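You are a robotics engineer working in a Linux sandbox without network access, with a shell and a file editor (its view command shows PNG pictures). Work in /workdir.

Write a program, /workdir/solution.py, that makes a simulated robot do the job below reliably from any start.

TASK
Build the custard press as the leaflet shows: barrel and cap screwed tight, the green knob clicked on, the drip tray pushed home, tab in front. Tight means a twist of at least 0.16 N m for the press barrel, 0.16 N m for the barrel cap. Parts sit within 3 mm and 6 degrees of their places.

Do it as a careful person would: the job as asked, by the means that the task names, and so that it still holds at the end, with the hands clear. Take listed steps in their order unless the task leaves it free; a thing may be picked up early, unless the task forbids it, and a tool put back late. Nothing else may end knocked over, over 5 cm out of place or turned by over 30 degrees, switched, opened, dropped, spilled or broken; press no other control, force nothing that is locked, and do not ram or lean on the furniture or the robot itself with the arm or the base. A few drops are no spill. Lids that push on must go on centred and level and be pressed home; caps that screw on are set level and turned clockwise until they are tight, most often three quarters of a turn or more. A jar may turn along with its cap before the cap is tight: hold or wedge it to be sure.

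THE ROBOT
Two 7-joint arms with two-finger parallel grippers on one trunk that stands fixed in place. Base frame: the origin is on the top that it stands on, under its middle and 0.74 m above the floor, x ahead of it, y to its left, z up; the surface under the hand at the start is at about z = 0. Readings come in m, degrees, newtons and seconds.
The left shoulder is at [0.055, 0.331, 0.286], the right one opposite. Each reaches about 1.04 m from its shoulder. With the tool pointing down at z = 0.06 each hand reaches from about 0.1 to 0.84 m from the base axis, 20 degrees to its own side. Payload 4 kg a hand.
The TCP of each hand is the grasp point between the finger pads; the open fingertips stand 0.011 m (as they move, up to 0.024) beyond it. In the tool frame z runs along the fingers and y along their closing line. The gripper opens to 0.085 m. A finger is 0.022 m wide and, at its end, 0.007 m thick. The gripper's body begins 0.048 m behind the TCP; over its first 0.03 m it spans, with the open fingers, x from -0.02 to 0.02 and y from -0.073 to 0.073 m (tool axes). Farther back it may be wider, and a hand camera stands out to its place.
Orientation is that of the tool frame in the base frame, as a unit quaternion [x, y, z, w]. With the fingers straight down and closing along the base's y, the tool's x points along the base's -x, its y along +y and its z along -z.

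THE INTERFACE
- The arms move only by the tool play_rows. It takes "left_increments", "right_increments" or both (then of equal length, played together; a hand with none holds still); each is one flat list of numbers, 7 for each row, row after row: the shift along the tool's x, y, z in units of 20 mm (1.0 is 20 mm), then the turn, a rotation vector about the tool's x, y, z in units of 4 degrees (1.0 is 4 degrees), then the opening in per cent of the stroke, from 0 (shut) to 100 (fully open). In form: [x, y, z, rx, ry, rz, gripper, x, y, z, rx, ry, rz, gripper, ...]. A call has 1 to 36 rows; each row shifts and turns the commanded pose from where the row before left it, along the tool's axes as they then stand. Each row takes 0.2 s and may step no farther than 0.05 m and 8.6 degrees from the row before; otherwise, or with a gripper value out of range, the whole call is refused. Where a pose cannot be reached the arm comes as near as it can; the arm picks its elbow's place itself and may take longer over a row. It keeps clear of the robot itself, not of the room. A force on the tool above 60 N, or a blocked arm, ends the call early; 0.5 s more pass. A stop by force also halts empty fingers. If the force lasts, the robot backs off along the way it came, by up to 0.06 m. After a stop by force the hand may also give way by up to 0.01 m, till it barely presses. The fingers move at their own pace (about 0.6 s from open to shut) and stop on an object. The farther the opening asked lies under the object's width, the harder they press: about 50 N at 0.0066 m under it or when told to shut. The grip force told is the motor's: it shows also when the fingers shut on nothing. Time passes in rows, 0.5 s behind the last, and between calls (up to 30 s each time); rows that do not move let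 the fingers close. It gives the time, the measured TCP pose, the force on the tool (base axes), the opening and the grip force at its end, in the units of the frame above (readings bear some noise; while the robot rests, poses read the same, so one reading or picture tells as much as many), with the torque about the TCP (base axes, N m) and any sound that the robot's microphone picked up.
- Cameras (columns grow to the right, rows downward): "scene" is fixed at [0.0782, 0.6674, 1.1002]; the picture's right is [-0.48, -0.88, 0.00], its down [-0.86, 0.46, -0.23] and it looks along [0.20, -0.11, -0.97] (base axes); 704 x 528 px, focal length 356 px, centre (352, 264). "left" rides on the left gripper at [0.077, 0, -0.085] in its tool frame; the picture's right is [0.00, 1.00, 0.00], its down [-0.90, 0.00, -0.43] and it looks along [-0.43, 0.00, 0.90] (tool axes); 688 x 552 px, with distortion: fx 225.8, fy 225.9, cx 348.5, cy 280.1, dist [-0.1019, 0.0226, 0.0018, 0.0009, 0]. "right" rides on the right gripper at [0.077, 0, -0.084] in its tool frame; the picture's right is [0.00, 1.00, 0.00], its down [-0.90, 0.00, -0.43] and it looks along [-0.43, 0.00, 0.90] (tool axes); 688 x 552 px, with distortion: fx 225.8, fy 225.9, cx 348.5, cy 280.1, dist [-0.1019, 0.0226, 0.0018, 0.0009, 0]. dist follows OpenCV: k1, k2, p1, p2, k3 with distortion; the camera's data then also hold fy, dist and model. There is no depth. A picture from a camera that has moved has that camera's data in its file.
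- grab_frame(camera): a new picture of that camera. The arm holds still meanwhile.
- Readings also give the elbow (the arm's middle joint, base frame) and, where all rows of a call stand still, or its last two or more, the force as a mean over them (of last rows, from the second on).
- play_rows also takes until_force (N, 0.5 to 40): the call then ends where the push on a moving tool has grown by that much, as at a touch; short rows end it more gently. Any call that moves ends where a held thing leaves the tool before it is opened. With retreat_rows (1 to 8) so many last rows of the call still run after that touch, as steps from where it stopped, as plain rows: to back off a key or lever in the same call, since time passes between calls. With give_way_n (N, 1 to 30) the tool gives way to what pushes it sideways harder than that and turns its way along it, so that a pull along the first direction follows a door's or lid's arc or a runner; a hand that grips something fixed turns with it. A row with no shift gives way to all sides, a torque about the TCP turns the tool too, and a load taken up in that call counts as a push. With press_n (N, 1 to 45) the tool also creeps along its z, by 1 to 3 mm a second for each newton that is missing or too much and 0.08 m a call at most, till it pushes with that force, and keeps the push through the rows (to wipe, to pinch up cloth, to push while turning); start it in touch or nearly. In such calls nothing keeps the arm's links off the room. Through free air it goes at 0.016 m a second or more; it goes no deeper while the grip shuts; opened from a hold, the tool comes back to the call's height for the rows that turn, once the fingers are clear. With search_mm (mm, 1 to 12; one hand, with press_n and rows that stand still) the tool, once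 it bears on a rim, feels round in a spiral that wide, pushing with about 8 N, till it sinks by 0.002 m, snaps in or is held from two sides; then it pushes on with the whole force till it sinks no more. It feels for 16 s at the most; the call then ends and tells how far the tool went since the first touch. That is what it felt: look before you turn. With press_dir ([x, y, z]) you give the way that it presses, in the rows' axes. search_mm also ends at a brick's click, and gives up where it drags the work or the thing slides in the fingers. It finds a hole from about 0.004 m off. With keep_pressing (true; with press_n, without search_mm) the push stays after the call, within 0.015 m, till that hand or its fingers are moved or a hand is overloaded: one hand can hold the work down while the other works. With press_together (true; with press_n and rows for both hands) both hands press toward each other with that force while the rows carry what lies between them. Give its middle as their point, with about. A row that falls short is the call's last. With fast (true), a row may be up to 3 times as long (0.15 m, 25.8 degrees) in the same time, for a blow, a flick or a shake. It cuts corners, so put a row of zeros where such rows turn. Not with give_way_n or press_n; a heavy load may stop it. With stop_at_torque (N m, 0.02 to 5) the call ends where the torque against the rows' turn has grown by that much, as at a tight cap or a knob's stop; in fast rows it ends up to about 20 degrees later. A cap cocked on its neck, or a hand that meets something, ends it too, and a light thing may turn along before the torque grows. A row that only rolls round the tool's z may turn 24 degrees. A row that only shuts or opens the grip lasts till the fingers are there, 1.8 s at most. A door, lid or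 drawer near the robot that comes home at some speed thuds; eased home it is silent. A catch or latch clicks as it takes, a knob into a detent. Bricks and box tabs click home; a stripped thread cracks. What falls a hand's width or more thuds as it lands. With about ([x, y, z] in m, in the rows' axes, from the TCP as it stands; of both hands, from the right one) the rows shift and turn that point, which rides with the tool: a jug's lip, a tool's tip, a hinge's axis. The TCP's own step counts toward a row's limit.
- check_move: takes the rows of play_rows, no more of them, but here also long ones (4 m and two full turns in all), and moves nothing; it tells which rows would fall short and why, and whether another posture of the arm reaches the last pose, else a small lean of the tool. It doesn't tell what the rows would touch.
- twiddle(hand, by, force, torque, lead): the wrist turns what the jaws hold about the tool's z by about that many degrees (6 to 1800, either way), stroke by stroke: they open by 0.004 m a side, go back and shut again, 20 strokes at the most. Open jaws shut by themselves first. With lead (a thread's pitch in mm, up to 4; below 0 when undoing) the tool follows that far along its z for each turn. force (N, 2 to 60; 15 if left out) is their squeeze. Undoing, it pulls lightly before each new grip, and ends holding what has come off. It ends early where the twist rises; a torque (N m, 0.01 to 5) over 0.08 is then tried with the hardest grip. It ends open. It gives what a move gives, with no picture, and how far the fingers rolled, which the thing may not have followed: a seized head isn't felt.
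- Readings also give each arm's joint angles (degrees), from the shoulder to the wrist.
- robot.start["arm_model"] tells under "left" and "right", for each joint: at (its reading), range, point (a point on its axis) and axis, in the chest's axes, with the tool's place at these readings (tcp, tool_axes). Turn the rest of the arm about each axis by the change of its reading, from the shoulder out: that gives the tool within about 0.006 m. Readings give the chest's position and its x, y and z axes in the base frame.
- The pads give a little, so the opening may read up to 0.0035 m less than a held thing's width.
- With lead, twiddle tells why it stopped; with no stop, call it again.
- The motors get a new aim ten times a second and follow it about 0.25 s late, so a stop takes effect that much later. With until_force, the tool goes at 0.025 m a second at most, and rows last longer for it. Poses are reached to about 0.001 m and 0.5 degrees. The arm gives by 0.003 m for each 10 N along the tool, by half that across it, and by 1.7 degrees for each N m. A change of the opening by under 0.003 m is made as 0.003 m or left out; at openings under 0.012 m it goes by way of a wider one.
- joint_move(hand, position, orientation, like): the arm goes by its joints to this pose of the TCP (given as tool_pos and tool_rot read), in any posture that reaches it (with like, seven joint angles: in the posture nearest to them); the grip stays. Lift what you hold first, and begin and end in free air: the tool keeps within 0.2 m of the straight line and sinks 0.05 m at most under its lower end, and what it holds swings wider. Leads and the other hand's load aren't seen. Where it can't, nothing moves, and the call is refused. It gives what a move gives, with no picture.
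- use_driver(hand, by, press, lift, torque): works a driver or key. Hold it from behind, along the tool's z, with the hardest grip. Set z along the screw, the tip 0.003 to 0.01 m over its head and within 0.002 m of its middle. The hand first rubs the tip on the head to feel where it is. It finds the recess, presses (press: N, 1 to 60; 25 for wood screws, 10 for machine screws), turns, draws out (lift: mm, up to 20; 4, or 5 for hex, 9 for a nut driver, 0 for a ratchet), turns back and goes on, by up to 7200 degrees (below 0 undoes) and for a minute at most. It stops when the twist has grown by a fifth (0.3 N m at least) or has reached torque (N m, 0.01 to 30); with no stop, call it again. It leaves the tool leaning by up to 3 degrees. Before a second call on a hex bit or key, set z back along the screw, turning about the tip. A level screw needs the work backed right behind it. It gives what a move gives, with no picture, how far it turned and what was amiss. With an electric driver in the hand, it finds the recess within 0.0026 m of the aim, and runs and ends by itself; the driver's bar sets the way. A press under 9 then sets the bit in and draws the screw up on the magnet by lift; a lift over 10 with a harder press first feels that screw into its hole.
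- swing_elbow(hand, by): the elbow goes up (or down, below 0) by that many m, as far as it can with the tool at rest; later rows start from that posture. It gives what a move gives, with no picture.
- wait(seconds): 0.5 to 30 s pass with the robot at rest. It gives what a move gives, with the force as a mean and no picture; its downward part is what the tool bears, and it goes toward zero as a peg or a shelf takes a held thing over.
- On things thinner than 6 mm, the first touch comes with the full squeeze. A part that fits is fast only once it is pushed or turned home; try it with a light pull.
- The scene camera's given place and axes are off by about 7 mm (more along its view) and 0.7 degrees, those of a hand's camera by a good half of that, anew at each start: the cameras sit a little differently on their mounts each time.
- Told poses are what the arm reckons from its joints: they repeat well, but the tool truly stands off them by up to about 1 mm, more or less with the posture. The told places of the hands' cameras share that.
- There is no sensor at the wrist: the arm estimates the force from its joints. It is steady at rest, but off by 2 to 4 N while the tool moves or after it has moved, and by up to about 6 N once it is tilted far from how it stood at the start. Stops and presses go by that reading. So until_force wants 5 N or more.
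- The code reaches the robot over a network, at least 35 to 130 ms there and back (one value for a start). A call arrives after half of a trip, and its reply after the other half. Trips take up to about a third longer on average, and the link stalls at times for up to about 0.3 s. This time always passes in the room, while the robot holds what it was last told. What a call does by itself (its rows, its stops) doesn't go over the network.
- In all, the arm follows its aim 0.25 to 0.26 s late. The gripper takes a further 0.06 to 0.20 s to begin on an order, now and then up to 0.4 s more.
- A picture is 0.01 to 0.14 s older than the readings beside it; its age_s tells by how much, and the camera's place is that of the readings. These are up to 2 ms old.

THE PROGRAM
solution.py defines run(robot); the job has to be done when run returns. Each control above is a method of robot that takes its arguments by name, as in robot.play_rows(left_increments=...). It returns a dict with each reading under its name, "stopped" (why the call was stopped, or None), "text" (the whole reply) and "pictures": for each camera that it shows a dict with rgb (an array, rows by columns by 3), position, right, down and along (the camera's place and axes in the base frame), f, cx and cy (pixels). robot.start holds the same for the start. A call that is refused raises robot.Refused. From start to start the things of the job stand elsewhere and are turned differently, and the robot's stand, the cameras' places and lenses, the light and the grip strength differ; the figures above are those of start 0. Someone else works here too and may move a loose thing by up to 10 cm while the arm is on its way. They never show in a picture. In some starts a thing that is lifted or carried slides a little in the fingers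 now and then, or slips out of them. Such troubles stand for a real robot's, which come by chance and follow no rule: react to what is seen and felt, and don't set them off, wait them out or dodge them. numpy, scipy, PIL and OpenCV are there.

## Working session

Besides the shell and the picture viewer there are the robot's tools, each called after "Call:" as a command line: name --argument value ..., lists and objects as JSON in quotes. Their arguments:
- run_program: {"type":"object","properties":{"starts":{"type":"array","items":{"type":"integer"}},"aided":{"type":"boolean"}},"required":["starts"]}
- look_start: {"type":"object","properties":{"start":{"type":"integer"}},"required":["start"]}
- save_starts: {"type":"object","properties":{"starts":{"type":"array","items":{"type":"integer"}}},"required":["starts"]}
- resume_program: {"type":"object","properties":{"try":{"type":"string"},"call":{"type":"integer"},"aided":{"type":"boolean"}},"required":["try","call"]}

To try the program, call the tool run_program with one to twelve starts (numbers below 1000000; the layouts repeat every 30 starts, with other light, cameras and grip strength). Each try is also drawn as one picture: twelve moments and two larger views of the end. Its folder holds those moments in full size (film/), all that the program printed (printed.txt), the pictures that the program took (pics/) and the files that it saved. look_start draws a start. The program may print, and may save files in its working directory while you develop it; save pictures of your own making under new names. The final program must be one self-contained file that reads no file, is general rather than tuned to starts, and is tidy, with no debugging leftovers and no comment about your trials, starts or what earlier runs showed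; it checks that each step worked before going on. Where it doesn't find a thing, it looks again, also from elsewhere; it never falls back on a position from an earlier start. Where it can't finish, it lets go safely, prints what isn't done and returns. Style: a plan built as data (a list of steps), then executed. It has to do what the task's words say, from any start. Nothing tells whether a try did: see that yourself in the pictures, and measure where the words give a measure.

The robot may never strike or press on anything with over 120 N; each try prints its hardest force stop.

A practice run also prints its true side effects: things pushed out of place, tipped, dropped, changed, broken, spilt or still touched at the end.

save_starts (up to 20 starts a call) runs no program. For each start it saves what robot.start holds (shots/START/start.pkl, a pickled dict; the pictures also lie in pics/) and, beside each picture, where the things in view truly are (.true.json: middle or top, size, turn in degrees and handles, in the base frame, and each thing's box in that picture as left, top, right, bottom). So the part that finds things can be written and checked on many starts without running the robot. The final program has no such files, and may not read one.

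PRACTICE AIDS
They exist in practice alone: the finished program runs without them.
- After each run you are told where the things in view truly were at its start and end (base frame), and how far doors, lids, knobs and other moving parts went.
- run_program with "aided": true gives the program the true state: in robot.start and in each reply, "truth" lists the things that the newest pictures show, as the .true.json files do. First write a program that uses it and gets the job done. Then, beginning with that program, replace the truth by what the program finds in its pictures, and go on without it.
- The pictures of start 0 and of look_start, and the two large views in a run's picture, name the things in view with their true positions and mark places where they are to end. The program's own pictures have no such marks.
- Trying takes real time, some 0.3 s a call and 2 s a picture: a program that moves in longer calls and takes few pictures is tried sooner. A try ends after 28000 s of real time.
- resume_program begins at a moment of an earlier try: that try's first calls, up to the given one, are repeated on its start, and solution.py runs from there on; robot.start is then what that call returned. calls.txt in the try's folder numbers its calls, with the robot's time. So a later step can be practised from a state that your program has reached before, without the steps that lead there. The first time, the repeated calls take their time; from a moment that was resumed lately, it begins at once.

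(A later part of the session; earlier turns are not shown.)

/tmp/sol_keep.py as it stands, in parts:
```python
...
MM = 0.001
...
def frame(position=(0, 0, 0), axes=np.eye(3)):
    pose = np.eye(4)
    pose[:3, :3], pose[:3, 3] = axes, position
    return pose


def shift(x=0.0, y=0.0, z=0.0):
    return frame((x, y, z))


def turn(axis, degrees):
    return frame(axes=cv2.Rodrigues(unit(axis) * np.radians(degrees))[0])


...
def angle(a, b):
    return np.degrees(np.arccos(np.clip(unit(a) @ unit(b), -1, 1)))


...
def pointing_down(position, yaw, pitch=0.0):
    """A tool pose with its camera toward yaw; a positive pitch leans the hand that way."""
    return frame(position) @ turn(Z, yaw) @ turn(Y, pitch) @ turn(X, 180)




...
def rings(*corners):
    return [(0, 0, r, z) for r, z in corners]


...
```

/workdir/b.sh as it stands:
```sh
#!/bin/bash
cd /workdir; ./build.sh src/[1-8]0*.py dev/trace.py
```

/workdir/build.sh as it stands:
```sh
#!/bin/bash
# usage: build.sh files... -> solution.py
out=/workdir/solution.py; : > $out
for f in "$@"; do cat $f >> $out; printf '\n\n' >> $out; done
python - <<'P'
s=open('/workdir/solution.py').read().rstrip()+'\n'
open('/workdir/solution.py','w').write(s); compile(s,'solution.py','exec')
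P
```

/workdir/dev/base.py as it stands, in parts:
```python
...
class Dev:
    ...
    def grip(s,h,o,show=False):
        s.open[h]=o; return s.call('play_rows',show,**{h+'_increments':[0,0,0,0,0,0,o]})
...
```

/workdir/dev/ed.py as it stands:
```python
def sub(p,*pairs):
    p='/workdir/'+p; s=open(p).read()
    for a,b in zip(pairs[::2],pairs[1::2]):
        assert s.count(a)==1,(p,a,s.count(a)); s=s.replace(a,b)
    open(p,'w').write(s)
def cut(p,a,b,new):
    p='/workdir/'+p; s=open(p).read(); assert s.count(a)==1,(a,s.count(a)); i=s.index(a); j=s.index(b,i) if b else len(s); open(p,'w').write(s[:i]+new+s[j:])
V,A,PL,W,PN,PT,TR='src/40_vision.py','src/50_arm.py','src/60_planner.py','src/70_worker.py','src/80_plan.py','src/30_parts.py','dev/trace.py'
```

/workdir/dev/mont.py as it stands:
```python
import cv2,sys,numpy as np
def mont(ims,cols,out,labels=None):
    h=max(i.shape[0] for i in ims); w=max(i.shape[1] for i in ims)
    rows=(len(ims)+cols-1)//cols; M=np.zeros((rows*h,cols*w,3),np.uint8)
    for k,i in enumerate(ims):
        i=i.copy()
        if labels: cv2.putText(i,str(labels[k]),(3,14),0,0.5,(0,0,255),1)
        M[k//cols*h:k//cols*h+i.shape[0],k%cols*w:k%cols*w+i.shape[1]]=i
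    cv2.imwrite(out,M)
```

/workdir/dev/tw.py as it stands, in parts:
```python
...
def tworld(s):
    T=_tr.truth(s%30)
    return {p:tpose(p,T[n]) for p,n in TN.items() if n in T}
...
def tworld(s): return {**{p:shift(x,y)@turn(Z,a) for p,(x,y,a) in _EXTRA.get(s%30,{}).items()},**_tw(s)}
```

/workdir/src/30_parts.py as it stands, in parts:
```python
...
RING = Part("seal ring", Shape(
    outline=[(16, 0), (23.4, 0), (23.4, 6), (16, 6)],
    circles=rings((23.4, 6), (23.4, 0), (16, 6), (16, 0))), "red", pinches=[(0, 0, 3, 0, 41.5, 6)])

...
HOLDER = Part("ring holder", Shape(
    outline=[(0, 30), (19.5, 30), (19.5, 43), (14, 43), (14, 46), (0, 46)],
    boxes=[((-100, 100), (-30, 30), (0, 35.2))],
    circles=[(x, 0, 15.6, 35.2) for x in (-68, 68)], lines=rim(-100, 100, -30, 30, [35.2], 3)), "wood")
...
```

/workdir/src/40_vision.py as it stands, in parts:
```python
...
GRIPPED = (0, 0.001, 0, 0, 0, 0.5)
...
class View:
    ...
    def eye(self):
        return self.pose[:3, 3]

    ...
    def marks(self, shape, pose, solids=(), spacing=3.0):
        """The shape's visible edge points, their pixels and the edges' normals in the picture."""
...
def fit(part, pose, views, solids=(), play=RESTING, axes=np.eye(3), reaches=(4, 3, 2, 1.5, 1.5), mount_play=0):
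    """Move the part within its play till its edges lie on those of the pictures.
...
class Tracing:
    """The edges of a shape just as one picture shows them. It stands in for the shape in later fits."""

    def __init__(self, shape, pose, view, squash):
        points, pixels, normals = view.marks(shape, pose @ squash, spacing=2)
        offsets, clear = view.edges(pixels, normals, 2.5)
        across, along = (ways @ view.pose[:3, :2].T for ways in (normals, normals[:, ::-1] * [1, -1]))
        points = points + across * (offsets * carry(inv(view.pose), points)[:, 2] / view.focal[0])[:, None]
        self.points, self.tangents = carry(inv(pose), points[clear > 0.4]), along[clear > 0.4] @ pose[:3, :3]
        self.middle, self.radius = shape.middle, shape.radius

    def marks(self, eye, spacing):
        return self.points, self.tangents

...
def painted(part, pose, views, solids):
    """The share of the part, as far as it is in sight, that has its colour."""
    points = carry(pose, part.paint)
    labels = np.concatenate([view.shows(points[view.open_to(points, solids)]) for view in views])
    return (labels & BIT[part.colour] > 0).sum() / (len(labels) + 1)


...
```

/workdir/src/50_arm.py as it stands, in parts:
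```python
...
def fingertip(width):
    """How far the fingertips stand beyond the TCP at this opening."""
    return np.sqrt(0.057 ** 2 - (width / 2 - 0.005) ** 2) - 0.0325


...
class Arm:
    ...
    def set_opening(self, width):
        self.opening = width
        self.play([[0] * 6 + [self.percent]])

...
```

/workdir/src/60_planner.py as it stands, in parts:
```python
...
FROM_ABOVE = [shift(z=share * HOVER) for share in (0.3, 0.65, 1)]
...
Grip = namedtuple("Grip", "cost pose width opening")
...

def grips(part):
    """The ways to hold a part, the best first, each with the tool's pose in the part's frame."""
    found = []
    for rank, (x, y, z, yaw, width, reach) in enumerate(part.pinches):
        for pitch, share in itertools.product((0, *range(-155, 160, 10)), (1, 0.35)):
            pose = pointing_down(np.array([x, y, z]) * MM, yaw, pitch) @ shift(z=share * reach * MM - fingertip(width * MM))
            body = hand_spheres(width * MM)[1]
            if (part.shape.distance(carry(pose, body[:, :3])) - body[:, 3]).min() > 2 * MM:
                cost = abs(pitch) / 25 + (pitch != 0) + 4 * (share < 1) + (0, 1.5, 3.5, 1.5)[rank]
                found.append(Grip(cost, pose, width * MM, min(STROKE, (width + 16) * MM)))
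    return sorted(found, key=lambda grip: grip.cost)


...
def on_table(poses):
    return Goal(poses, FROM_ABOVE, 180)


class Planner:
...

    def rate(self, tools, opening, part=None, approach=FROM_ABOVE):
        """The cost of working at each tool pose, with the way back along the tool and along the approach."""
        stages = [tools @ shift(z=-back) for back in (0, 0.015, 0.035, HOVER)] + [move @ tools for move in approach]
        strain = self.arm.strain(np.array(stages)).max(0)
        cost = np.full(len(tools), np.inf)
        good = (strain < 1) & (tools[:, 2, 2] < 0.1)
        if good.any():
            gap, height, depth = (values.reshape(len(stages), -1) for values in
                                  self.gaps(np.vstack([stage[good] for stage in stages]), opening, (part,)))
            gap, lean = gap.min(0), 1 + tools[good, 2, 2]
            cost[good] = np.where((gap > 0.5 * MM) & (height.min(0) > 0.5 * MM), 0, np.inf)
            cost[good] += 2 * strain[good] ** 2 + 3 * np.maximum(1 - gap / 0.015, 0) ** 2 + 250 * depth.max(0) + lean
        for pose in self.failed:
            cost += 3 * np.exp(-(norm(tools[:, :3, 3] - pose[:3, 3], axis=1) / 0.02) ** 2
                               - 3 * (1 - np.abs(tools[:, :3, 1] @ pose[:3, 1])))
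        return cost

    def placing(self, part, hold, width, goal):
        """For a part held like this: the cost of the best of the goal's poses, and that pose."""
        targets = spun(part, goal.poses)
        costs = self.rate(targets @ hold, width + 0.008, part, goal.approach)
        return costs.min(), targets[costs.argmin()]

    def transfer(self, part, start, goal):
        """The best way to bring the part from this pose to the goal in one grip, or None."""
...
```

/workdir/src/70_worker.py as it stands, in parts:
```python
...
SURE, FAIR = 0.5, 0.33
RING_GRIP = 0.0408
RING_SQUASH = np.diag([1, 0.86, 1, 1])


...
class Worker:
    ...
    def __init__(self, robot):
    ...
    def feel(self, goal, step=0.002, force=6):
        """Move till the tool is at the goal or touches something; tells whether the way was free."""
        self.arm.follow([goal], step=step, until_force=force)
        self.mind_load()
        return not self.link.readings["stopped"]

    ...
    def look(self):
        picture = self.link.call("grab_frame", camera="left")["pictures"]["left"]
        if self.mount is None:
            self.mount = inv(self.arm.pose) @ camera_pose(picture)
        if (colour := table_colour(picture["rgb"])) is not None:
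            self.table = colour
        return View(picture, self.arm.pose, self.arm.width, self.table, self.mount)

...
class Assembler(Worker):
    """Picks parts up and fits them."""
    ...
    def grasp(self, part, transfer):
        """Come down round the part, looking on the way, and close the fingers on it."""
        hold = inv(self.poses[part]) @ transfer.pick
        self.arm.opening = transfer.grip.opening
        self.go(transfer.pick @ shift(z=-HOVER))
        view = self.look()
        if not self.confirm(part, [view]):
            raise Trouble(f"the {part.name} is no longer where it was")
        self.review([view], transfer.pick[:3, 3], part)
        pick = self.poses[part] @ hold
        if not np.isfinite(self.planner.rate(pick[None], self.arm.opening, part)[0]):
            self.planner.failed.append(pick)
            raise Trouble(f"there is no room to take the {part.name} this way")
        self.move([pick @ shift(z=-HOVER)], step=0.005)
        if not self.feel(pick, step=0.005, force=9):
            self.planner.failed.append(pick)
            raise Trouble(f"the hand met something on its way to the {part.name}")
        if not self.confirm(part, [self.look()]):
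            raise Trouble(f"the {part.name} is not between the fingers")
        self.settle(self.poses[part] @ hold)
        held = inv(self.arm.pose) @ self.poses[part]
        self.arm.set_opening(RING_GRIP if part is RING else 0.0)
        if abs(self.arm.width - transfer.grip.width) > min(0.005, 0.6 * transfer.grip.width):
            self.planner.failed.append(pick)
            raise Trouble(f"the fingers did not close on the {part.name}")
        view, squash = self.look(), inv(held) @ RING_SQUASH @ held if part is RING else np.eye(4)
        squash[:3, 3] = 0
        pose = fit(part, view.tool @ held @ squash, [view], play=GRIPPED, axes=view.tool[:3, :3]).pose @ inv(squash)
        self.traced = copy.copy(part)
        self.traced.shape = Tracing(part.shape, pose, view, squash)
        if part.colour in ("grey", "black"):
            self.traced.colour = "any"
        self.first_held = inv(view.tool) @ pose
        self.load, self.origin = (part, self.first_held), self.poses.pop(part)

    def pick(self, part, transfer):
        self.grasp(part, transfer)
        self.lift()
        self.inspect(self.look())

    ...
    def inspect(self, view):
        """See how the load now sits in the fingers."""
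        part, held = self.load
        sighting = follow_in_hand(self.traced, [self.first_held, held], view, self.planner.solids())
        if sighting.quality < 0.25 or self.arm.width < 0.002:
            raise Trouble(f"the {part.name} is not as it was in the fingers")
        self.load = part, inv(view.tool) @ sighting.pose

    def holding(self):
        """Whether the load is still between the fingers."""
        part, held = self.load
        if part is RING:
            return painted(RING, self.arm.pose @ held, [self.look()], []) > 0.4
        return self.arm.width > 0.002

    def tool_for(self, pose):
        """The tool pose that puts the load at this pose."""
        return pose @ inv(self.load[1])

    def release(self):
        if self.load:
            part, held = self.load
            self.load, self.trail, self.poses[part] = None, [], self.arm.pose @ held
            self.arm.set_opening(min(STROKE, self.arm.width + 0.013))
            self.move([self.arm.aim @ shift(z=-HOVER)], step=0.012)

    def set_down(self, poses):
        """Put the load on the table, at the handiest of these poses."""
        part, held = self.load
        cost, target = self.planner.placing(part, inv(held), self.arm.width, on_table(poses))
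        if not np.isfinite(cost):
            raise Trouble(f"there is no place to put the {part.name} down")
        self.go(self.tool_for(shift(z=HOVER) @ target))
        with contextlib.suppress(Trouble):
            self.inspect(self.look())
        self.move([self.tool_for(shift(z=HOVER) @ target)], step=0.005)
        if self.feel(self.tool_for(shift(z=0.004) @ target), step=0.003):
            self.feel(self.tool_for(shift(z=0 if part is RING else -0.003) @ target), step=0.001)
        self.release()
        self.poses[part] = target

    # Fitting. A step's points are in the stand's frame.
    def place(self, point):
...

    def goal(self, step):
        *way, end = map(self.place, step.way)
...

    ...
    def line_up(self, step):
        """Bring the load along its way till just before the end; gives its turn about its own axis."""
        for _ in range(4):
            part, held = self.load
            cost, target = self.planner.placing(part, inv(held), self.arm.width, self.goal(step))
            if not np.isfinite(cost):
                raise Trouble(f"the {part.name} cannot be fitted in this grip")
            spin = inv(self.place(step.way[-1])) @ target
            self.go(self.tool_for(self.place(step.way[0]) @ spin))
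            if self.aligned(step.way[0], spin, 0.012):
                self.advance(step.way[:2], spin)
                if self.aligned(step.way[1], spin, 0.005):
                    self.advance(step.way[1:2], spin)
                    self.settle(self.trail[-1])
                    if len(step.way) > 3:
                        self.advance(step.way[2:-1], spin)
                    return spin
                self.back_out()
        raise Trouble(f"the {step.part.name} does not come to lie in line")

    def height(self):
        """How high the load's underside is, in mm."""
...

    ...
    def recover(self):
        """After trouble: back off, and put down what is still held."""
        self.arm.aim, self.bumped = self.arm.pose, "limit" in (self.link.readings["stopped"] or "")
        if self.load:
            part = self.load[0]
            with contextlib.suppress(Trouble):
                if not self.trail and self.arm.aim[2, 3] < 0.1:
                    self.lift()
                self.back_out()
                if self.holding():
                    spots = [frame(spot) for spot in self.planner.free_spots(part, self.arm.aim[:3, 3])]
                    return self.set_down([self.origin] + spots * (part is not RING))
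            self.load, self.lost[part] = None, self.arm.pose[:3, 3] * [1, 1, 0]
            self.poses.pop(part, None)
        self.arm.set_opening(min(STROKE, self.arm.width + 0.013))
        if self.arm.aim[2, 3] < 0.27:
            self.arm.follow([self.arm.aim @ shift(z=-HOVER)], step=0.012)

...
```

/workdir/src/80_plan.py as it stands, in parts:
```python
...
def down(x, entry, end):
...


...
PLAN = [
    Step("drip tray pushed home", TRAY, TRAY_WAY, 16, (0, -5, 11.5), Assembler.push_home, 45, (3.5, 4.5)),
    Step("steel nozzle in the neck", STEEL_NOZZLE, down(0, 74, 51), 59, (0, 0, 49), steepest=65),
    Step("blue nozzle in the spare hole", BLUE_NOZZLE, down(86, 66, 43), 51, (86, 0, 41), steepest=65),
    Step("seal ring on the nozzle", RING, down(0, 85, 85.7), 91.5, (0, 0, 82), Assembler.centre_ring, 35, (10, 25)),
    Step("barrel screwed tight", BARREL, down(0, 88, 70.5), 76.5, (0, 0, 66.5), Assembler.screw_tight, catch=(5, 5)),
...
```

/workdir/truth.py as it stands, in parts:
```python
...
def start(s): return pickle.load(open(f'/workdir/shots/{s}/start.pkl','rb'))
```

```bash
cd /workdir; for r in runs/031*; do echo == $r; grep -h "EXP" $r/log.txt | sed -e 's/  */ /g' -e 's/\[ /[/g' -e 's/ yaw [-0-9]*//' -e 's/ \]/]/g' -e 's/^\[[^]]*\] EXP//' | cut -c1-330; done
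```

```text
== runs/031_start11
 roll 2.7 True lean 12 from [0.1 0.1 43.] tilt 0.0 | open [-0.3 17.3 2.3] t0 w18.9 f0 F[0. 0.3 4.7] | shut [-0.3 17.5 2.3] t0 w10.9 f50 F[0. 0.3 4.7] | up30[-0.1 17.3 1.6] t0 w10.9 f51 | shaken[0.2 17.3 1.9] t1 w10.9 f51
 roll 2.7 True lean 20 from [0.7 1.6 43.] tilt 0.0 | open [-0.4 16.5 4.2] t0 w19.2 f0 F[-1.8 0.4 4.1] | shut [-0.4 16.6 4.2] t0 w11.2 f50 F[-2.6 1.6 4.9] | up30[0.5 16.7 3.7] t0 w11.2 f50 | shaken[0.5 16.6 4.5] t0 w11.2 f51
 roll 3.5 True lean 12 from [0.7 1.5 43.] tilt 0.0 | open [-0.8 17.2 2.8] t0 w18.9 f0 F[-1.2 2.2 4.1] | shut [0.5 17.2 4.5] t1 w9.6 f51 F[-0.5 1. 8.] | up30*[-1.8 14.7 33.7] t0 w0.0 f41 | shaken[-1.7 16.2 23.8] t0 w0.0 f41
 roll 2.7 True lean 12 from [1.1 -2.7 43.] tilt 0.0 | open [-0.4 17.3 2.2] t0 w19.2 f0 F[-1.6 0.1 2.9] | shut [0.6 17.8 2.2] t0 w10.9 f51 F[-1.7 -0.1 2.9] | up30[0.4 16.5 2.2] t1 w10.9 f1 | shaken[0.4 17.6 1.9] t1 w10.9 f51
 pitch 2.7 True lean 15 from [1.4 -1.1 43.] tilt 0.0 | open [5. 19.3 2.1] t0 w19.2 f0 F[-2.3 0. 5.1] | shut [7.9 19.9 2.] t0 w5.3 f48 F[-2. 0.3 7.] | up30*[13.3 20.7 30.2] t0 w0.0 f39 | shaken[10.8 20.7 20.3] t0 w0.0 f39
 roll 2.0 True lean 12 from [4.4 -1.4 43.] tilt 0.0 | open [-1.4 17.8 1.5] t0 w19.2 f0 F[-0.7 0.9 4.] | shut [-0.3 17.8 2.2] t0 w10.9 f51 F[-2. 1.5 7.1] | up30[-0.6 17.2 1.8] t0 w10.9 f51 | shaken[-0.6 17.8 1.7] t1 w10.9 f51
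 pitch 2.7 True lean 20 from [-1.1 1.6 43.] tilt 0.0 | open [7.2 18.9 1.4] t0 w19.5 f0 F[-2. 0.1 4.1] | shut [12.7 19.1 -0.7] t1 w6.8 f50 F[0.4 2.4 7.7] | up30[12.9 20.1 0.] t2 w6.8 f50 | shaken[13.3 19. 0.1] t2 w6.8 f50
 roll 2.7 True lean 25 from [-0.7 0.2 43.] tilt 0.0 | open [-0.2 -16.8 5.] t0 w19.5 f0 F[-0.7 -0.4 4.9] | shut [-0.3 -15.8 4.6] t1 w12.1 f51 F[-1.5 -1.6 5.8] | up30[0.3 -16.1 4.3] t1 w12.1 f51 | shaken[-0.2 -15.9 4.4] t1 w12.1 f51
 pitch 2.7 True lean 14 from [-0.7 1.6 43.] tilt 0.0 | open [5.4 20. 1.3] t0 w19.5 f0 F[-1.9 0.2 6.] | shut [9.1 20. 1.2] t1 w7.1 f50 F[-2.2 0. 5.2] | up30*[14.9 22.4 29.1] t5 w0.0 f41 | shaken[13.4 21.5 18.5] t5 w0.0 f41
 roll 2.7 True lean 12 from [3.1 0.7 43.] tilt 0.0 | open [-0.7 16.9 1.9] t0 w18.9 f0 F[-2. 0. 3.7] | shut [-0.6 17. 1.9] t0 w11.2 f51 F[-1.3 0.9 3.7] | up30[-0.2 17.6 2.3] t0 w11.2 f50 | shaken[-0.2 17.1 1.3] t0 w11.2 f51
== runs/031_start19
 roll 2.7 True lean 16 from [-0.2 0.5 43.] tilt 0.0 | open [0.2 17.5 3.] t0 w18.9 f0 F[-3.2 -0.8 2.] | shut [0. 16.2 2.5] t0 w12.0 f42 F[-2.9 -0.5 1.9] | up30[-0.5 17.1 2.5] t0 w12.0 f42 | shaken[-0.3 17. 2.7] t0 w12.0 f42
 roll 2.7 True lean 20 from [-0.3 1. 43.] tilt 0.0 | open [-0.5 16.4 4.2] t0 w19.2 f0 F[-2.7 2.1 2.2] | shut [-0.6 16.6 4.3] t0 w12.0 f41 F[-2.9 1.3 2.1] | up30[0.2 16. 4.3] t1 w12.0 f42 | shaken[-0.3 16.2 3.7] t1 w12.0 f42
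 roll 3.5 True lean 16 from [-0.6 1.3 43.] tilt 0.0 | open [0. 16.2 4.1] t0 w18.9 f0 F[-2.5 -1.7 2.2] | shut [-0.5 16.9 5.] t1 w10.8 f42 F[-2. -1.4 5.5] | up30*[0.7 13. 34.5] t0 w0.0 f33 | shaken[0.8 15.1 24.2] t0 w0.0 f34
 roll 2.7 True lean 18 from [3.1 -3.4 43.] tilt 0.0 | open [-0.1 15.8 3.3] t0 w18.9 f0 F[0.3 0.1 0.2] | shut [-0.1 16. 3.2] t0 w11.7 f42 F[0.4 0.5 0.3] | up30[0.4 16.2 2.2] t0 w11.7 f42 | shaken[0. 15.8 3.2] t0 w11.7 f42
 pitch 2.7 True lean 21 from [3. -3.2 43.] tilt 0.0 | open [8. 19.3 0.8] t0 w19.2 f0 F[-1.1 -0.4 0.1] | shut [11.4 20.4 3.3] t0 w0.0 f33 F[-2.7 -1.8 1.4] | up30[21.2 20.1 31.3] t0 w0.0 f33 | shaken[18.6 19.8 20.4] t0 w0.0 f34
 roll 2.0 True lean 18 from [2.7 -0.6 43.] tilt 0.0 | open [0.7 17.1 2.7] t0 w18.9 f0 F[-2. -0.2 0.] | shut [-0.4 17.3 1.8] t1 w11.7 f41 F[-1.9 -0.5 0.6] | up30[-0.3 16.5 2.1] t1 w11.7 f42 | shaken[-0.6 16.4 1.3] t1 w11.7 f42
 pitch 2.7 True lean 22 from [2.3 -0. 43.] tilt 0.0 | open [8.4 19. 1.2] t0 w18.9 f0 F[-0.1 0.9 1.3] | shut [12.1 19.5 0.4] t0 w6.0 f40 F[-1.1 2. 3.7] | up30*[22.5 21.4 26.1] t6 w0.0 f34 | shaken[19. 22.3 16.5] t6 w0.0 f33
 roll 2.7 True lean 25 from [2. 2.1 43.] tilt 0.0 | open [-0.1 -16.6 4.4] t0 w18.9 f0 F[-1.9 -1.8 1.2] | shut [0.9 -16.5 4.4] t0 w11.7 f42 F[-2. -1.6 1.7] | up30[0.8 -15.8 3.4] t0 w11.7 f42 | shaken[0.9 -15.8 4.1] t0 w11.7 f42
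 pitch 2.7 True lean 20 from [1.3 2.5 43.] tilt 0.0 | open [7.3 20.4 1.7] t0 w19.5 f0 F[-1.4 -1.3 1.4] | shut [7.5 15.6 2.5] t4 w0.0 f33 F[-0.9 0. 8.4] | up30*[19.2 15.9 28.7] t0 w0.0 f34 | shaken[16.2 15.3 18.4] t0 w0.0 f34
 roll 2.7 True lean 17 from [-7.5 5.5 43.6] tilt 14.8 | open [-0. 16.8 0.9] t15 w19.2 f0 F[-0.7 -1.5 4.3] | shut [0.7 18.6 1.4] t21 w0.0 f31 F[-1.6 -1.3 0.9] | up30[-0.2 9.7 30.8] t19 w0.0 f31 | shaken[-0. 12.3 20.2] t19 w0.0 f30
== runs/031_start6
 roll 2.7 True lean 0 from [0.6 -0.7 43.] tilt 0.0 | open [-0.9 17.5 0.1] t0 w18.7 f0 F[0.3 -0.8 0.9] | shut [-0.1 17.4 0.4] t0 w10.4 f46 F[0.2 -1.2 1.1] | up30[-0.3 18.2 0.3] t0 w10.4 f47 | shaken[-0.3 18.1 0.8] t1 w10.4 f47
 roll 2.7 True lean 20 from [0.4 -0.4 43.] tilt 0.0 | open [-0.3 16.7 4.2] t0 w19.2 f0 F[0.4 -2.2 0.2] | shut [-0.2 16.8 4.4] t0 w11.2 f46 F[1. -1.3 1.3] | up30[-0.4 17. 4.1] t0 w11.2 f47 | shaken[-1. 16.4 4.3] t1 w11.2 f47
 roll 3.5 True lean 0 from [0.8 -0.4 43.] tilt 0.0 | open [-1. 17.9 1.1] t0 w18.7 f0 F[-0.2 -0.2 0.7] | shut [-0.5 15.2 2.6] t1 w0.0 f37 F[-3.4 -2. 5.] | up30*[-0.1 15. 30.7] t0 w0.0 f37 | shaken[0.5 14.5 20.5] t0 w0.0 f38
 roll 2.7 True lean 10 from [3.7 1. 43.] tilt 0.0 | open [-0.3 17.9 2.] t0 w19.2 f0 F[-1.2 -1.2 0.6] | shut [-0.4 16.9 1.8] t1 w10.9 f47 F[-0.8 -1.7 0.4] | up30[-0.2 17.8 1.3] t1 w10.9 f47 | shaken[-0.3 17.5 1.1] t1 w10.9 f46
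 pitch 2.7 True lean 15 from [3.7 1.1 43.] tilt 0.0 | open [5.4 20.2 1.8] t0 w19.2 f0 F[-1.8 -0.1 0.] | shut [12.3 3.3 -0.6] t22 w0.0 f35 F[-0.4 -1. 0.9] | up30[19.8 4.1 29.1] t18 w0.0 f35 | shaken[18. 4. 19.4] t18 w0.0 f35
 roll 2.0 True lean 18 from [14.1 6.4 41.9] tilt 18.4 | open [0.8 -16.2 -1.2] t18 w18.7 f0 F[-0.7 -0.6 0.3] | shut [0. -18. -1.6] t18 w10.4 f47 F[-0.5 -1.8 -0.4] | up30[-0.2 -17.5 -1.9] t18 w10.4 f47 | shaken[-0.5 -18.1 -1.7] t19 w10.4 f47
 pitch 2.7 True lean 18 from [13.2 6.8 41.8] tilt 17.7 | open [7.9 19.9 1.3] t18 w19.2 f0 F[0.2 -0.4 0.4] | shut [11.5 19.4 -0.8] t21 w6.8 f46 F[0.4 -0.2 1.2] | up30[11.5 20.3 -0.7] t21 w6.8 f46 | shaken[11.1 19.2 -0.8] t20 w6.8 f46
 roll 2.7 True lean 20 from [12.5 2.8 42.2] tilt 19.0 | open [-1.1 15.9 5.4] t19 w18.7 f0 F[-0.7 -1.7 -0.7] | shut [-0.1 16.4 4.] t20 w11.7 f47 F[-0.8 -1.7 -1.] | up30[-0.5 15.9 3.9] t20 w11.7 f47 | shaken[-0.8 16.2 3.4] t20 w11.7 f47
 pitch 2.7 True lean 12 from [11.2 1.3 41.4] tilt 16.5 | open [-3.2 18.8 0.4] t19 w18.7 f0 F[-1.2 -0.4 0.4] | shut [-6. 18.8 0.2] t24 w7.3 f47 F[-1.9 0.4 3.9] | up30[-7.2 19.3 0.1] t24 w7.3 f46 | shaken[-6.6 19. -0.6] t24 w7.3 f47
 roll 2.7 True lean 16 from [8.5 2.8 42.7] tilt 16.3 | open [0.1 -16.5 -0.3] t20 w18.7 f0 F[-0.8 -2.5 0.3] | shut [-0.4 -17.2 -0.9] t19 w11.2 f47 F[-0.7 -2.1 -0.5] | up30[-0.6 -17.6 -1.2] t19 w11.2 f46 | shaken[0.3 -17. -1.] t19 w11.2 f47
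```

```bash
cd /workdir && cat > /tmp/e.py <<'E'
exec(open('/workdir/dev/ed.py').read())
sub(PT,'''    circles=rings((23.4, 6), (23.4, 0), (16, 6), (16, 0))), "red", pinches=[(0, 0, 3, 0, 41.5, 6)])''',
'''    circles=rings((23.4, 6), (23.4, 0), (16, 6), (16, 0))), "red", pinches=[(0, 17, 4, 0, 11, 0)])''')
sub(PL,'''def grips(part):
    """The ways to hold a part, the best first, each with the tool's pose in the part's frame."""
    found = []
''','''def wall_grips(part):
    """The ways to take a soft ring by its wall, with one finger inside it.

    A hand that leans outward gets best round the wall of a ring on a peg. A hand that has to lean
    over a flat top takes the wall with the lower corners of its pads.
    """
    _, y, z, _, width, _ = np.multiply(part.pinches[0], MM)
    for (cost, lean), yaw in itertools.product(((0, 12), (0.5, 18), (1, 0), (2, 24)), (0, 180)):
        pose = shift(0, y - width / 2, z) @ turn(X, -lean) @ pointing_down((0, width / 2, fingertip(width)), yaw)
        yield Grip(cost, pose, width, width + 0.008)
    for pitch, side in itertools.product((12, -12, 22, -22), (1, -1)):
        corner = pointing_down(np.array([4.5 * np.sign(pitch), 19.4 * side, 2.8]) * MM, 0, pitch)
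        yield Grip(4, corner @ shift(x=-0.011 * np.sign(pitch), z=-fingertip(0.007)), 0.007, 0.017)


def grips(part):
    """The ways to hold a part, the best first, each with the tool's pose in the part's frame."""
    if part is RING:
        return list(wall_grips(part))
    found = []
''',
'''    def rate(self, tools, opening, part=None, approach=FROM_ABOVE):
        """The cost of working at each tool pose, with the way back along the tool and along the approach."""
''','''    def rate(self, tools, opening, part=None, approach=FROM_ABOVE, tight=False):
        """The cost of working at each tool pose, with the way back along the tool and along the approach.

        With tight, the margins that a plan keeps for reach and room may be used up.
        """
        most_strain, least_gap = (1.15, -MM) if tight else (1, 0.5 * MM)
''',
"good = (strain < 1) & (tools[:, 2, 2] < 0.1)","good = (strain < most_strain) & (tools[:, 2, 2] < 0.1)",
"np.where((gap > 0.5 * MM) & (height.min(0) > 0.5 * MM), 0, np.inf)","np.where(np.minimum(gap, height.min(0)) > least_gap, 0, np.inf)",
'''    def placing(self, part, hold, width, goal):''','''    def placing(self, part, hold, width, goal, tight=False):''',
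"costs = self.rate(targets @ hold, width + 0.008, part, goal.approach)","costs = self.rate(targets @ hold, width + 0.008, part, goal.approach, tight)")
sub(W,'''RING_GRIP = 0.0408
RING_SQUASH = np.diag([1, 0.86, 1, 1])
''','',
"if not np.isfinite(self.planner.rate(pick[None], self.arm.opening, part)[0]):","if not np.isfinite(self.planner.rate(pick[None], self.arm.opening, part, tight=True)[0]):",
'''        held = inv(self.arm.pose) @ self.poses[part]
        self.arm.set_opening(RING_GRIP if part is RING else 0.0)
''','''        if part is RING:
            self.feel(shift(z=-2.3 * MM) @ self.arm.aim, step=0.001)
        self.arm.set_opening(0.0)
''',
'''        view, squash = self.look(), inv(held) @ RING_SQUASH @ held if part is RING else np.eye(4)
        squash[:3, 3] = 0
        pose = fit(part, view.tool @ held @ squash, [view], play=GRIPPED, axes=view.tool[:3, :3]).pose @ inv(squash)
''','''        view = self.look()
        pose = fit(part, self.poses[part], [view], play=GRIPPED, axes=view.tool[:3, :3]).pose
''',
"Tracing(part.shape, pose, view, squash)","Tracing(part.shape, pose, view)",
'''    def holding(self):
        """Whether the load is still between the fingers."""
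        part, held = self.load
        if part is RING:
            return painted(RING, self.arm.pose @ held, [self.look()], []) > 0.4
        return self.arm.width > 0.002
''','''    def holding(self):
        """Whether something is between the shut fingers."""
        return self.arm.width > 0.002
''',
"if sighting.quality < 0.25 or self.arm.width < 0.002:","if sighting.quality < 0.25 or not self.holding():",
'''        cost, target = self.planner.placing(part, inv(held), self.arm.width, on_table(poses))
''','''        above = on_table([shift(z=0.004) @ pose for pose in poses])
        cost, target = self.planner.placing(part, inv(held), self.arm.width, above, tight=True)
''',
'''        if self.feel(self.tool_for(shift(z=0.004) @ target), step=0.003):
            self.feel(self.tool_for(shift(z=0 if part is RING else -0.003) @ target), step=0.001)
        self.release()
        self.poses[part] = target
''','''        if self.feel(self.tool_for(target), step=0.003):
            self.feel(self.tool_for(shift(z=-0.007) @ target), step=0.001)
        self.release()
        self.poses[part] = shift(z=-0.004) @ target
''',
"cost, target = self.planner.placing(part, inv(held), self.arm.width, self.goal(step))","cost, target = self.planner.placing(part, inv(held), self.arm.width, self.goal(step), tight=True)",
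"return self.set_down([self.origin] + spots * (part is not RING))","return self.set_down([self.origin, *spots])")
sub(V,'''    def __init__(self, shape, pose, view, squash):
        points, pixels, normals = view.marks(shape, pose @ squash, spacing=2)''','''    def __init__(self, shape, pose, view):
        points, pixels, normals = view.marks(shape, pose, spacing=2)''')
sub(PN,"down(0, 85, 85.7)","down(0, 85, 84.5)")
E
python /tmp/e.py; cat dev/tw.py; ls dev
```

```text
import sys; sys.path.insert(0,'/workdir')
import truth as _tr
TN={STAND:'press stand',STEEL_NOZZLE:'steel nozzle',BLUE_NOZZLE:'blue nozzle',RING:'seal ring',PISTON:'press piston',COLLAR:'portion collar',TRAY:'drip tray',BARREL:'press barrel',CAP:'barrel cap',KNOB:'palm knob',HOLDER:'nozzle holder',LEAFLET:'custard press leaflet'}
def tpose(part,t):
    c=np.array(t['centre']); P=frame(c)@turn(Z,t['yaw'])
    if t['tilt']>20: P=P@turn(Y,t['tilt'])
    off={STAND:(0.027,-0.025,0.037),TRAY:(0,-0.0015,0.018),LEAFLET:(0,0,0.133)}.get(part,(0,0,t['size'][2]/2))
    return P@frame(-np.array(off))
def tworld(s):
    T=_tr.truth(s%30)
    return {p:tpose(p,T[n]) for p,n in TN.items() if n in T}
_EXTRA={0:{LEAFLET:(0.613,0.549,-90)},1:{LEAFLET:(0.579,0.413,-91)},14:{LEAFLET:(0.55,0.362,-94)},25:{LEAFLET:(0.633,0.6,-90)},28:{LEAFLET:(0.512,0.666,-91)},12:{LEAFLET:(0.574,0.598,-90)},21:{STEEL_NOZZLE:(0.063,0.451,0)}}
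_tw=tworld
def tworld(s): return {**{p:shift(x,y)@turn(Z,a) for p,(x,y,a) in _EXTRA.get(s%30,{}).items()},**_tw(s)}
all.txt
base.py
chk3.py
col.py
col2.py
e1.py
e2.py
e3.py
e4.py
e5.py
e6.py
e7.py
ed.py
exp.py
fitgeo.py
g1.py
g2.py
g3.py
g4.py
geo.py
lib.py
m0.py
m1.py
m2.py
m3.py
m4.py
m5.py
mont.py
mv.py
o1.py
opt.py
ov.py
p1.py
p2.py
p3.py
p4.py
q12.pkl
q4.pkl
rect.py
showrun.py
sv.py
t1.py
t10.py
t11.py
t12.py
t13.py
t2.py
t3.py
t4.py
t5.py
t6.py
t7.py
t8.py
t9.py
trace.py
tw.py
v1.py
x1.py
x2.py
x3.py
```

```bash
cd /workdir && cat > dev/p5.py <<'E'
exec(open('/workdir/dev/lib.py').read())
class R: pass
def sim(s):
    r=R(); r.start=_tr.start(s); w=Assembler(r); w.poses.update(tworld(s)); return w
if __name__=='__main__':
  for s in range(30):
    w=sim(s); out=[]
    for st in PLAN[:3]: w.poses[st.part]=w.place(st.seat)
    st=PLAN[3]
    for name,pose in (('peg',w.poses[RING]),('top',w.poses[HOLDER]@shift(0.05,0,0.0352)),('table',w.poses[HOLDER]@shift(0.0,0.08,0))):
        t=w.planner.transfer(RING,pose,w.goal(st))
        if not t: out.append(name+' NONE'); continue
        deep=shift(z=-0.0023)@t.grip.pose
        c,_=w.planner.placing(RING,deep,0.011,w.goal(st),tight=True)
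        out.append('%s %.1f g%.1f lean %.0f then %.1f'%(name,t.cost,t.grip.cost,angle(t.pick[:3,2],-Z),c))
    print(s,' | '.join(out),flush=True)
E
python dev/p5.py
```

```text
Traceback (most recent call last):
  File "/workdir/dev/p5.py", line 10, in <module>
    for name,pose in (('peg',w.poses[RING]),('top',w.poses[HOLDER]@shift(0.05,0,0.0352)),('table',w.poses[HOLDER]@shift(0.0,0.08,0))):
                                                   ~~~~~~~^^^^^^^^
KeyError: <__main__.Part object at 0x7ffa8e55ef30>
```

```bash
cd /workdir && sed -i 's/^    st=PLAN\[3\]/    st=PLAN[3]\n    if HOLDER not in w.poses: w.poses[HOLDER]=shift(z=-0.043)@w.poses[RING]/' dev/p5.py && python dev/p5.py
```

```text
0 peg 3.6 g0.0 lean 12 then 2.1 | top 4.2 g0.0 lean 12 then 2.1 | table 2.7 g1.0 lean 0 then 2.4
1 peg 3.6 g0.0 lean 12 then 2.1 | top 4.2 g0.0 lean 12 then 2.1 | table 3.0 g1.0 lean 0 then 2.5
2 peg 3.6 g0.0 lean 12 then 2.1 | top 4.2 g0.0 lean 12 then 2.1 | table 2.7 g1.0 lean 0 then 2.4
3 peg 3.6 g0.0 lean 12 then 2.1 | top 4.2 g0.0 lean 12 then 2.1 | table 2.7 g1.0 lean 0 then 2.4
4 peg 3.6 g0.0 lean 12 then 2.1 | top 4.2 g0.0 lean 12 then 2.1 | table 2.7 g1.0 lean 0 then 2.4
5 peg 3.6 g0.0 lean 12 then 2.1 | top 4.2 g0.0 lean 12 then 2.1 | table 2.7 g1.0 lean 0 then 2.4
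6 peg 3.6 g0.0 lean 12 then 2.1 | top 4.2 g0.0 lean 12 then 2.1 | table 2.7 g1.0 lean 0 then 2.5
7 peg 3.6 g0.0 lean 12 then 2.1 | top 8.0 g4.0 lean 22 then 2.6 | table NONE
8 peg 3.6 g0.0 lean 12 then 2.1 | top 4.2 g0.0 lean 12 then 2.1 | table 2.8 g1.0 lean 0 then 2.4
9 peg 3.6 g0.0 lean 12 then 2.1 | top 4.2 g0.0 lean 12 then 2.1 | table 2.8 g1.0 lean 0 then 2.4
10 peg 3.6 g0.0 lean 12 then 2.1 | top 4.2 g0.0 lean 12 then 2.1 | table 2.7 g1.0 lean 0 then 2.4
11 peg 4.3 g0.5 lean 18 then 2.0 | top 8.1 g4.0 lean 22 then 2.6 | table 4.2 g1.0 lean 0 then 2.4
12 peg 3.6 g0.0 lean 12 then 2.1 | top 4.2 g0.0 lean 12 then 2.1 | table 2.7 g1.0 lean 0 then 2.4
13 peg 3.6 g0.0 lean 12 then 2.1 | top 4.2 g0.0 lean 12 then 2.1 | table 2.7 g1.0 lean 0 then 2.4
14 peg 3.6 g0.0 lean 12 then 2.1 | top 4.2 g0.0 lean 12 then 2.1 | table 2.9 g1.0 lean 0 then 2.7
15 peg 3.6 g0.0 lean 12 then 2.1 | top 4.2 g0.0 lean 12 then 2.1 | table 2.7 g1.0 lean 0 then 2.4
16 peg 3.6 g0.0 lean 12 then 2.1 | top 4.2 g0.0 lean 12 then 2.1 | table 3.8 g1.0 lean 0 then 2.4
17 peg 3.6 g0.0 lean 12 then 2.1 | top 4.2 g0.0 lean 12 then 2.1 | table 2.7 g1.0 lean 0 then 2.4
18 peg 3.6 g0.0 lean 12 then 2.1 | top 4.2 g0.0 lean 12 then 2.1 | table 2.8 g1.0 lean 0 then 2.4
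19 peg 5.4 g0.5 lean 18 then 2.0 | top NONE | table 6.1 g4.0 lean 22 then 2.6
20 peg 3.6 g0.0 lean 12 then 2.1 | top 4.2 g0.0 lean 12 then 2.1 | table 3.4 g1.0 lean 0 then 2.4
21 peg 3.6 g0.0 lean 12 then 2.1 | top 4.2 g0.0 lean 12 then 2.1 | table 2.9 g1.0 lean 0 then 2.4
22 peg 3.6 g0.0 lean 12 then 2.1 | top 4.2 g0.0 lean 12 then 2.1 | table 2.7 g1.0 lean 0 then 2.4
23 peg 3.6 g0.0 lean 12 then 2.1 | top 4.2 g0.0 lean 12 then 2.1 | table 2.7 g1.0 lean 0 then 2.4
24 peg 3.6 g0.0 lean 12 then 2.1 | top 4.2 g0.0 lean 12 then 2.1 | table 2.7 g1.0 lean 0 then 2.4
25 peg 3.6 g0.0 lean 12 then 2.1 | top 4.2 g0.0 lean 12 then 2.1 | table 2.7 g1.0 lean 0 then 2.4
26 peg 3.6 g0.0 lean 12 then 2.1 | top 4.2 g0.0 lean 12 then 2.1 | table 2.7 g1.0 lean 0 then 2.4
27 peg 3.6 g0.0 lean 12 then 2.1 | top 4.2 g0.0 lean 12 then 2.1 | table 3.1 g1.0 lean 0 then 2.4
28 peg 3.6 g0.0 lean 12 then 2.1 | top 4.2 g0.0 lean 12 then 2.1 | table 2.7 g1.0 lean 0 then 2.4
29 peg 3.6 g0.0 lean 12 then 2.1 | top 4.2 g0.0 lean 12 then 2.1 | table 6.1 g4.0 lean 22 then 2.6
```

```bash
cd /workdir && sed -i 's/itertools.product((12, -12, 22, -22), (1, -1))/itertools.product((12, -12, 22, -22, 32, -32), (1, -1))/; s/yield Grip(4, corner @/yield Grip(3 + abs(pitch) \/ 10, corner @/' src/60_planner.py && ./b.sh && nproc && free -g
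```

```text
2
               total        used        free      shared  buff/cache   available
Mem:               3           0           3           0           0           3
Swap:              0           0           0
```

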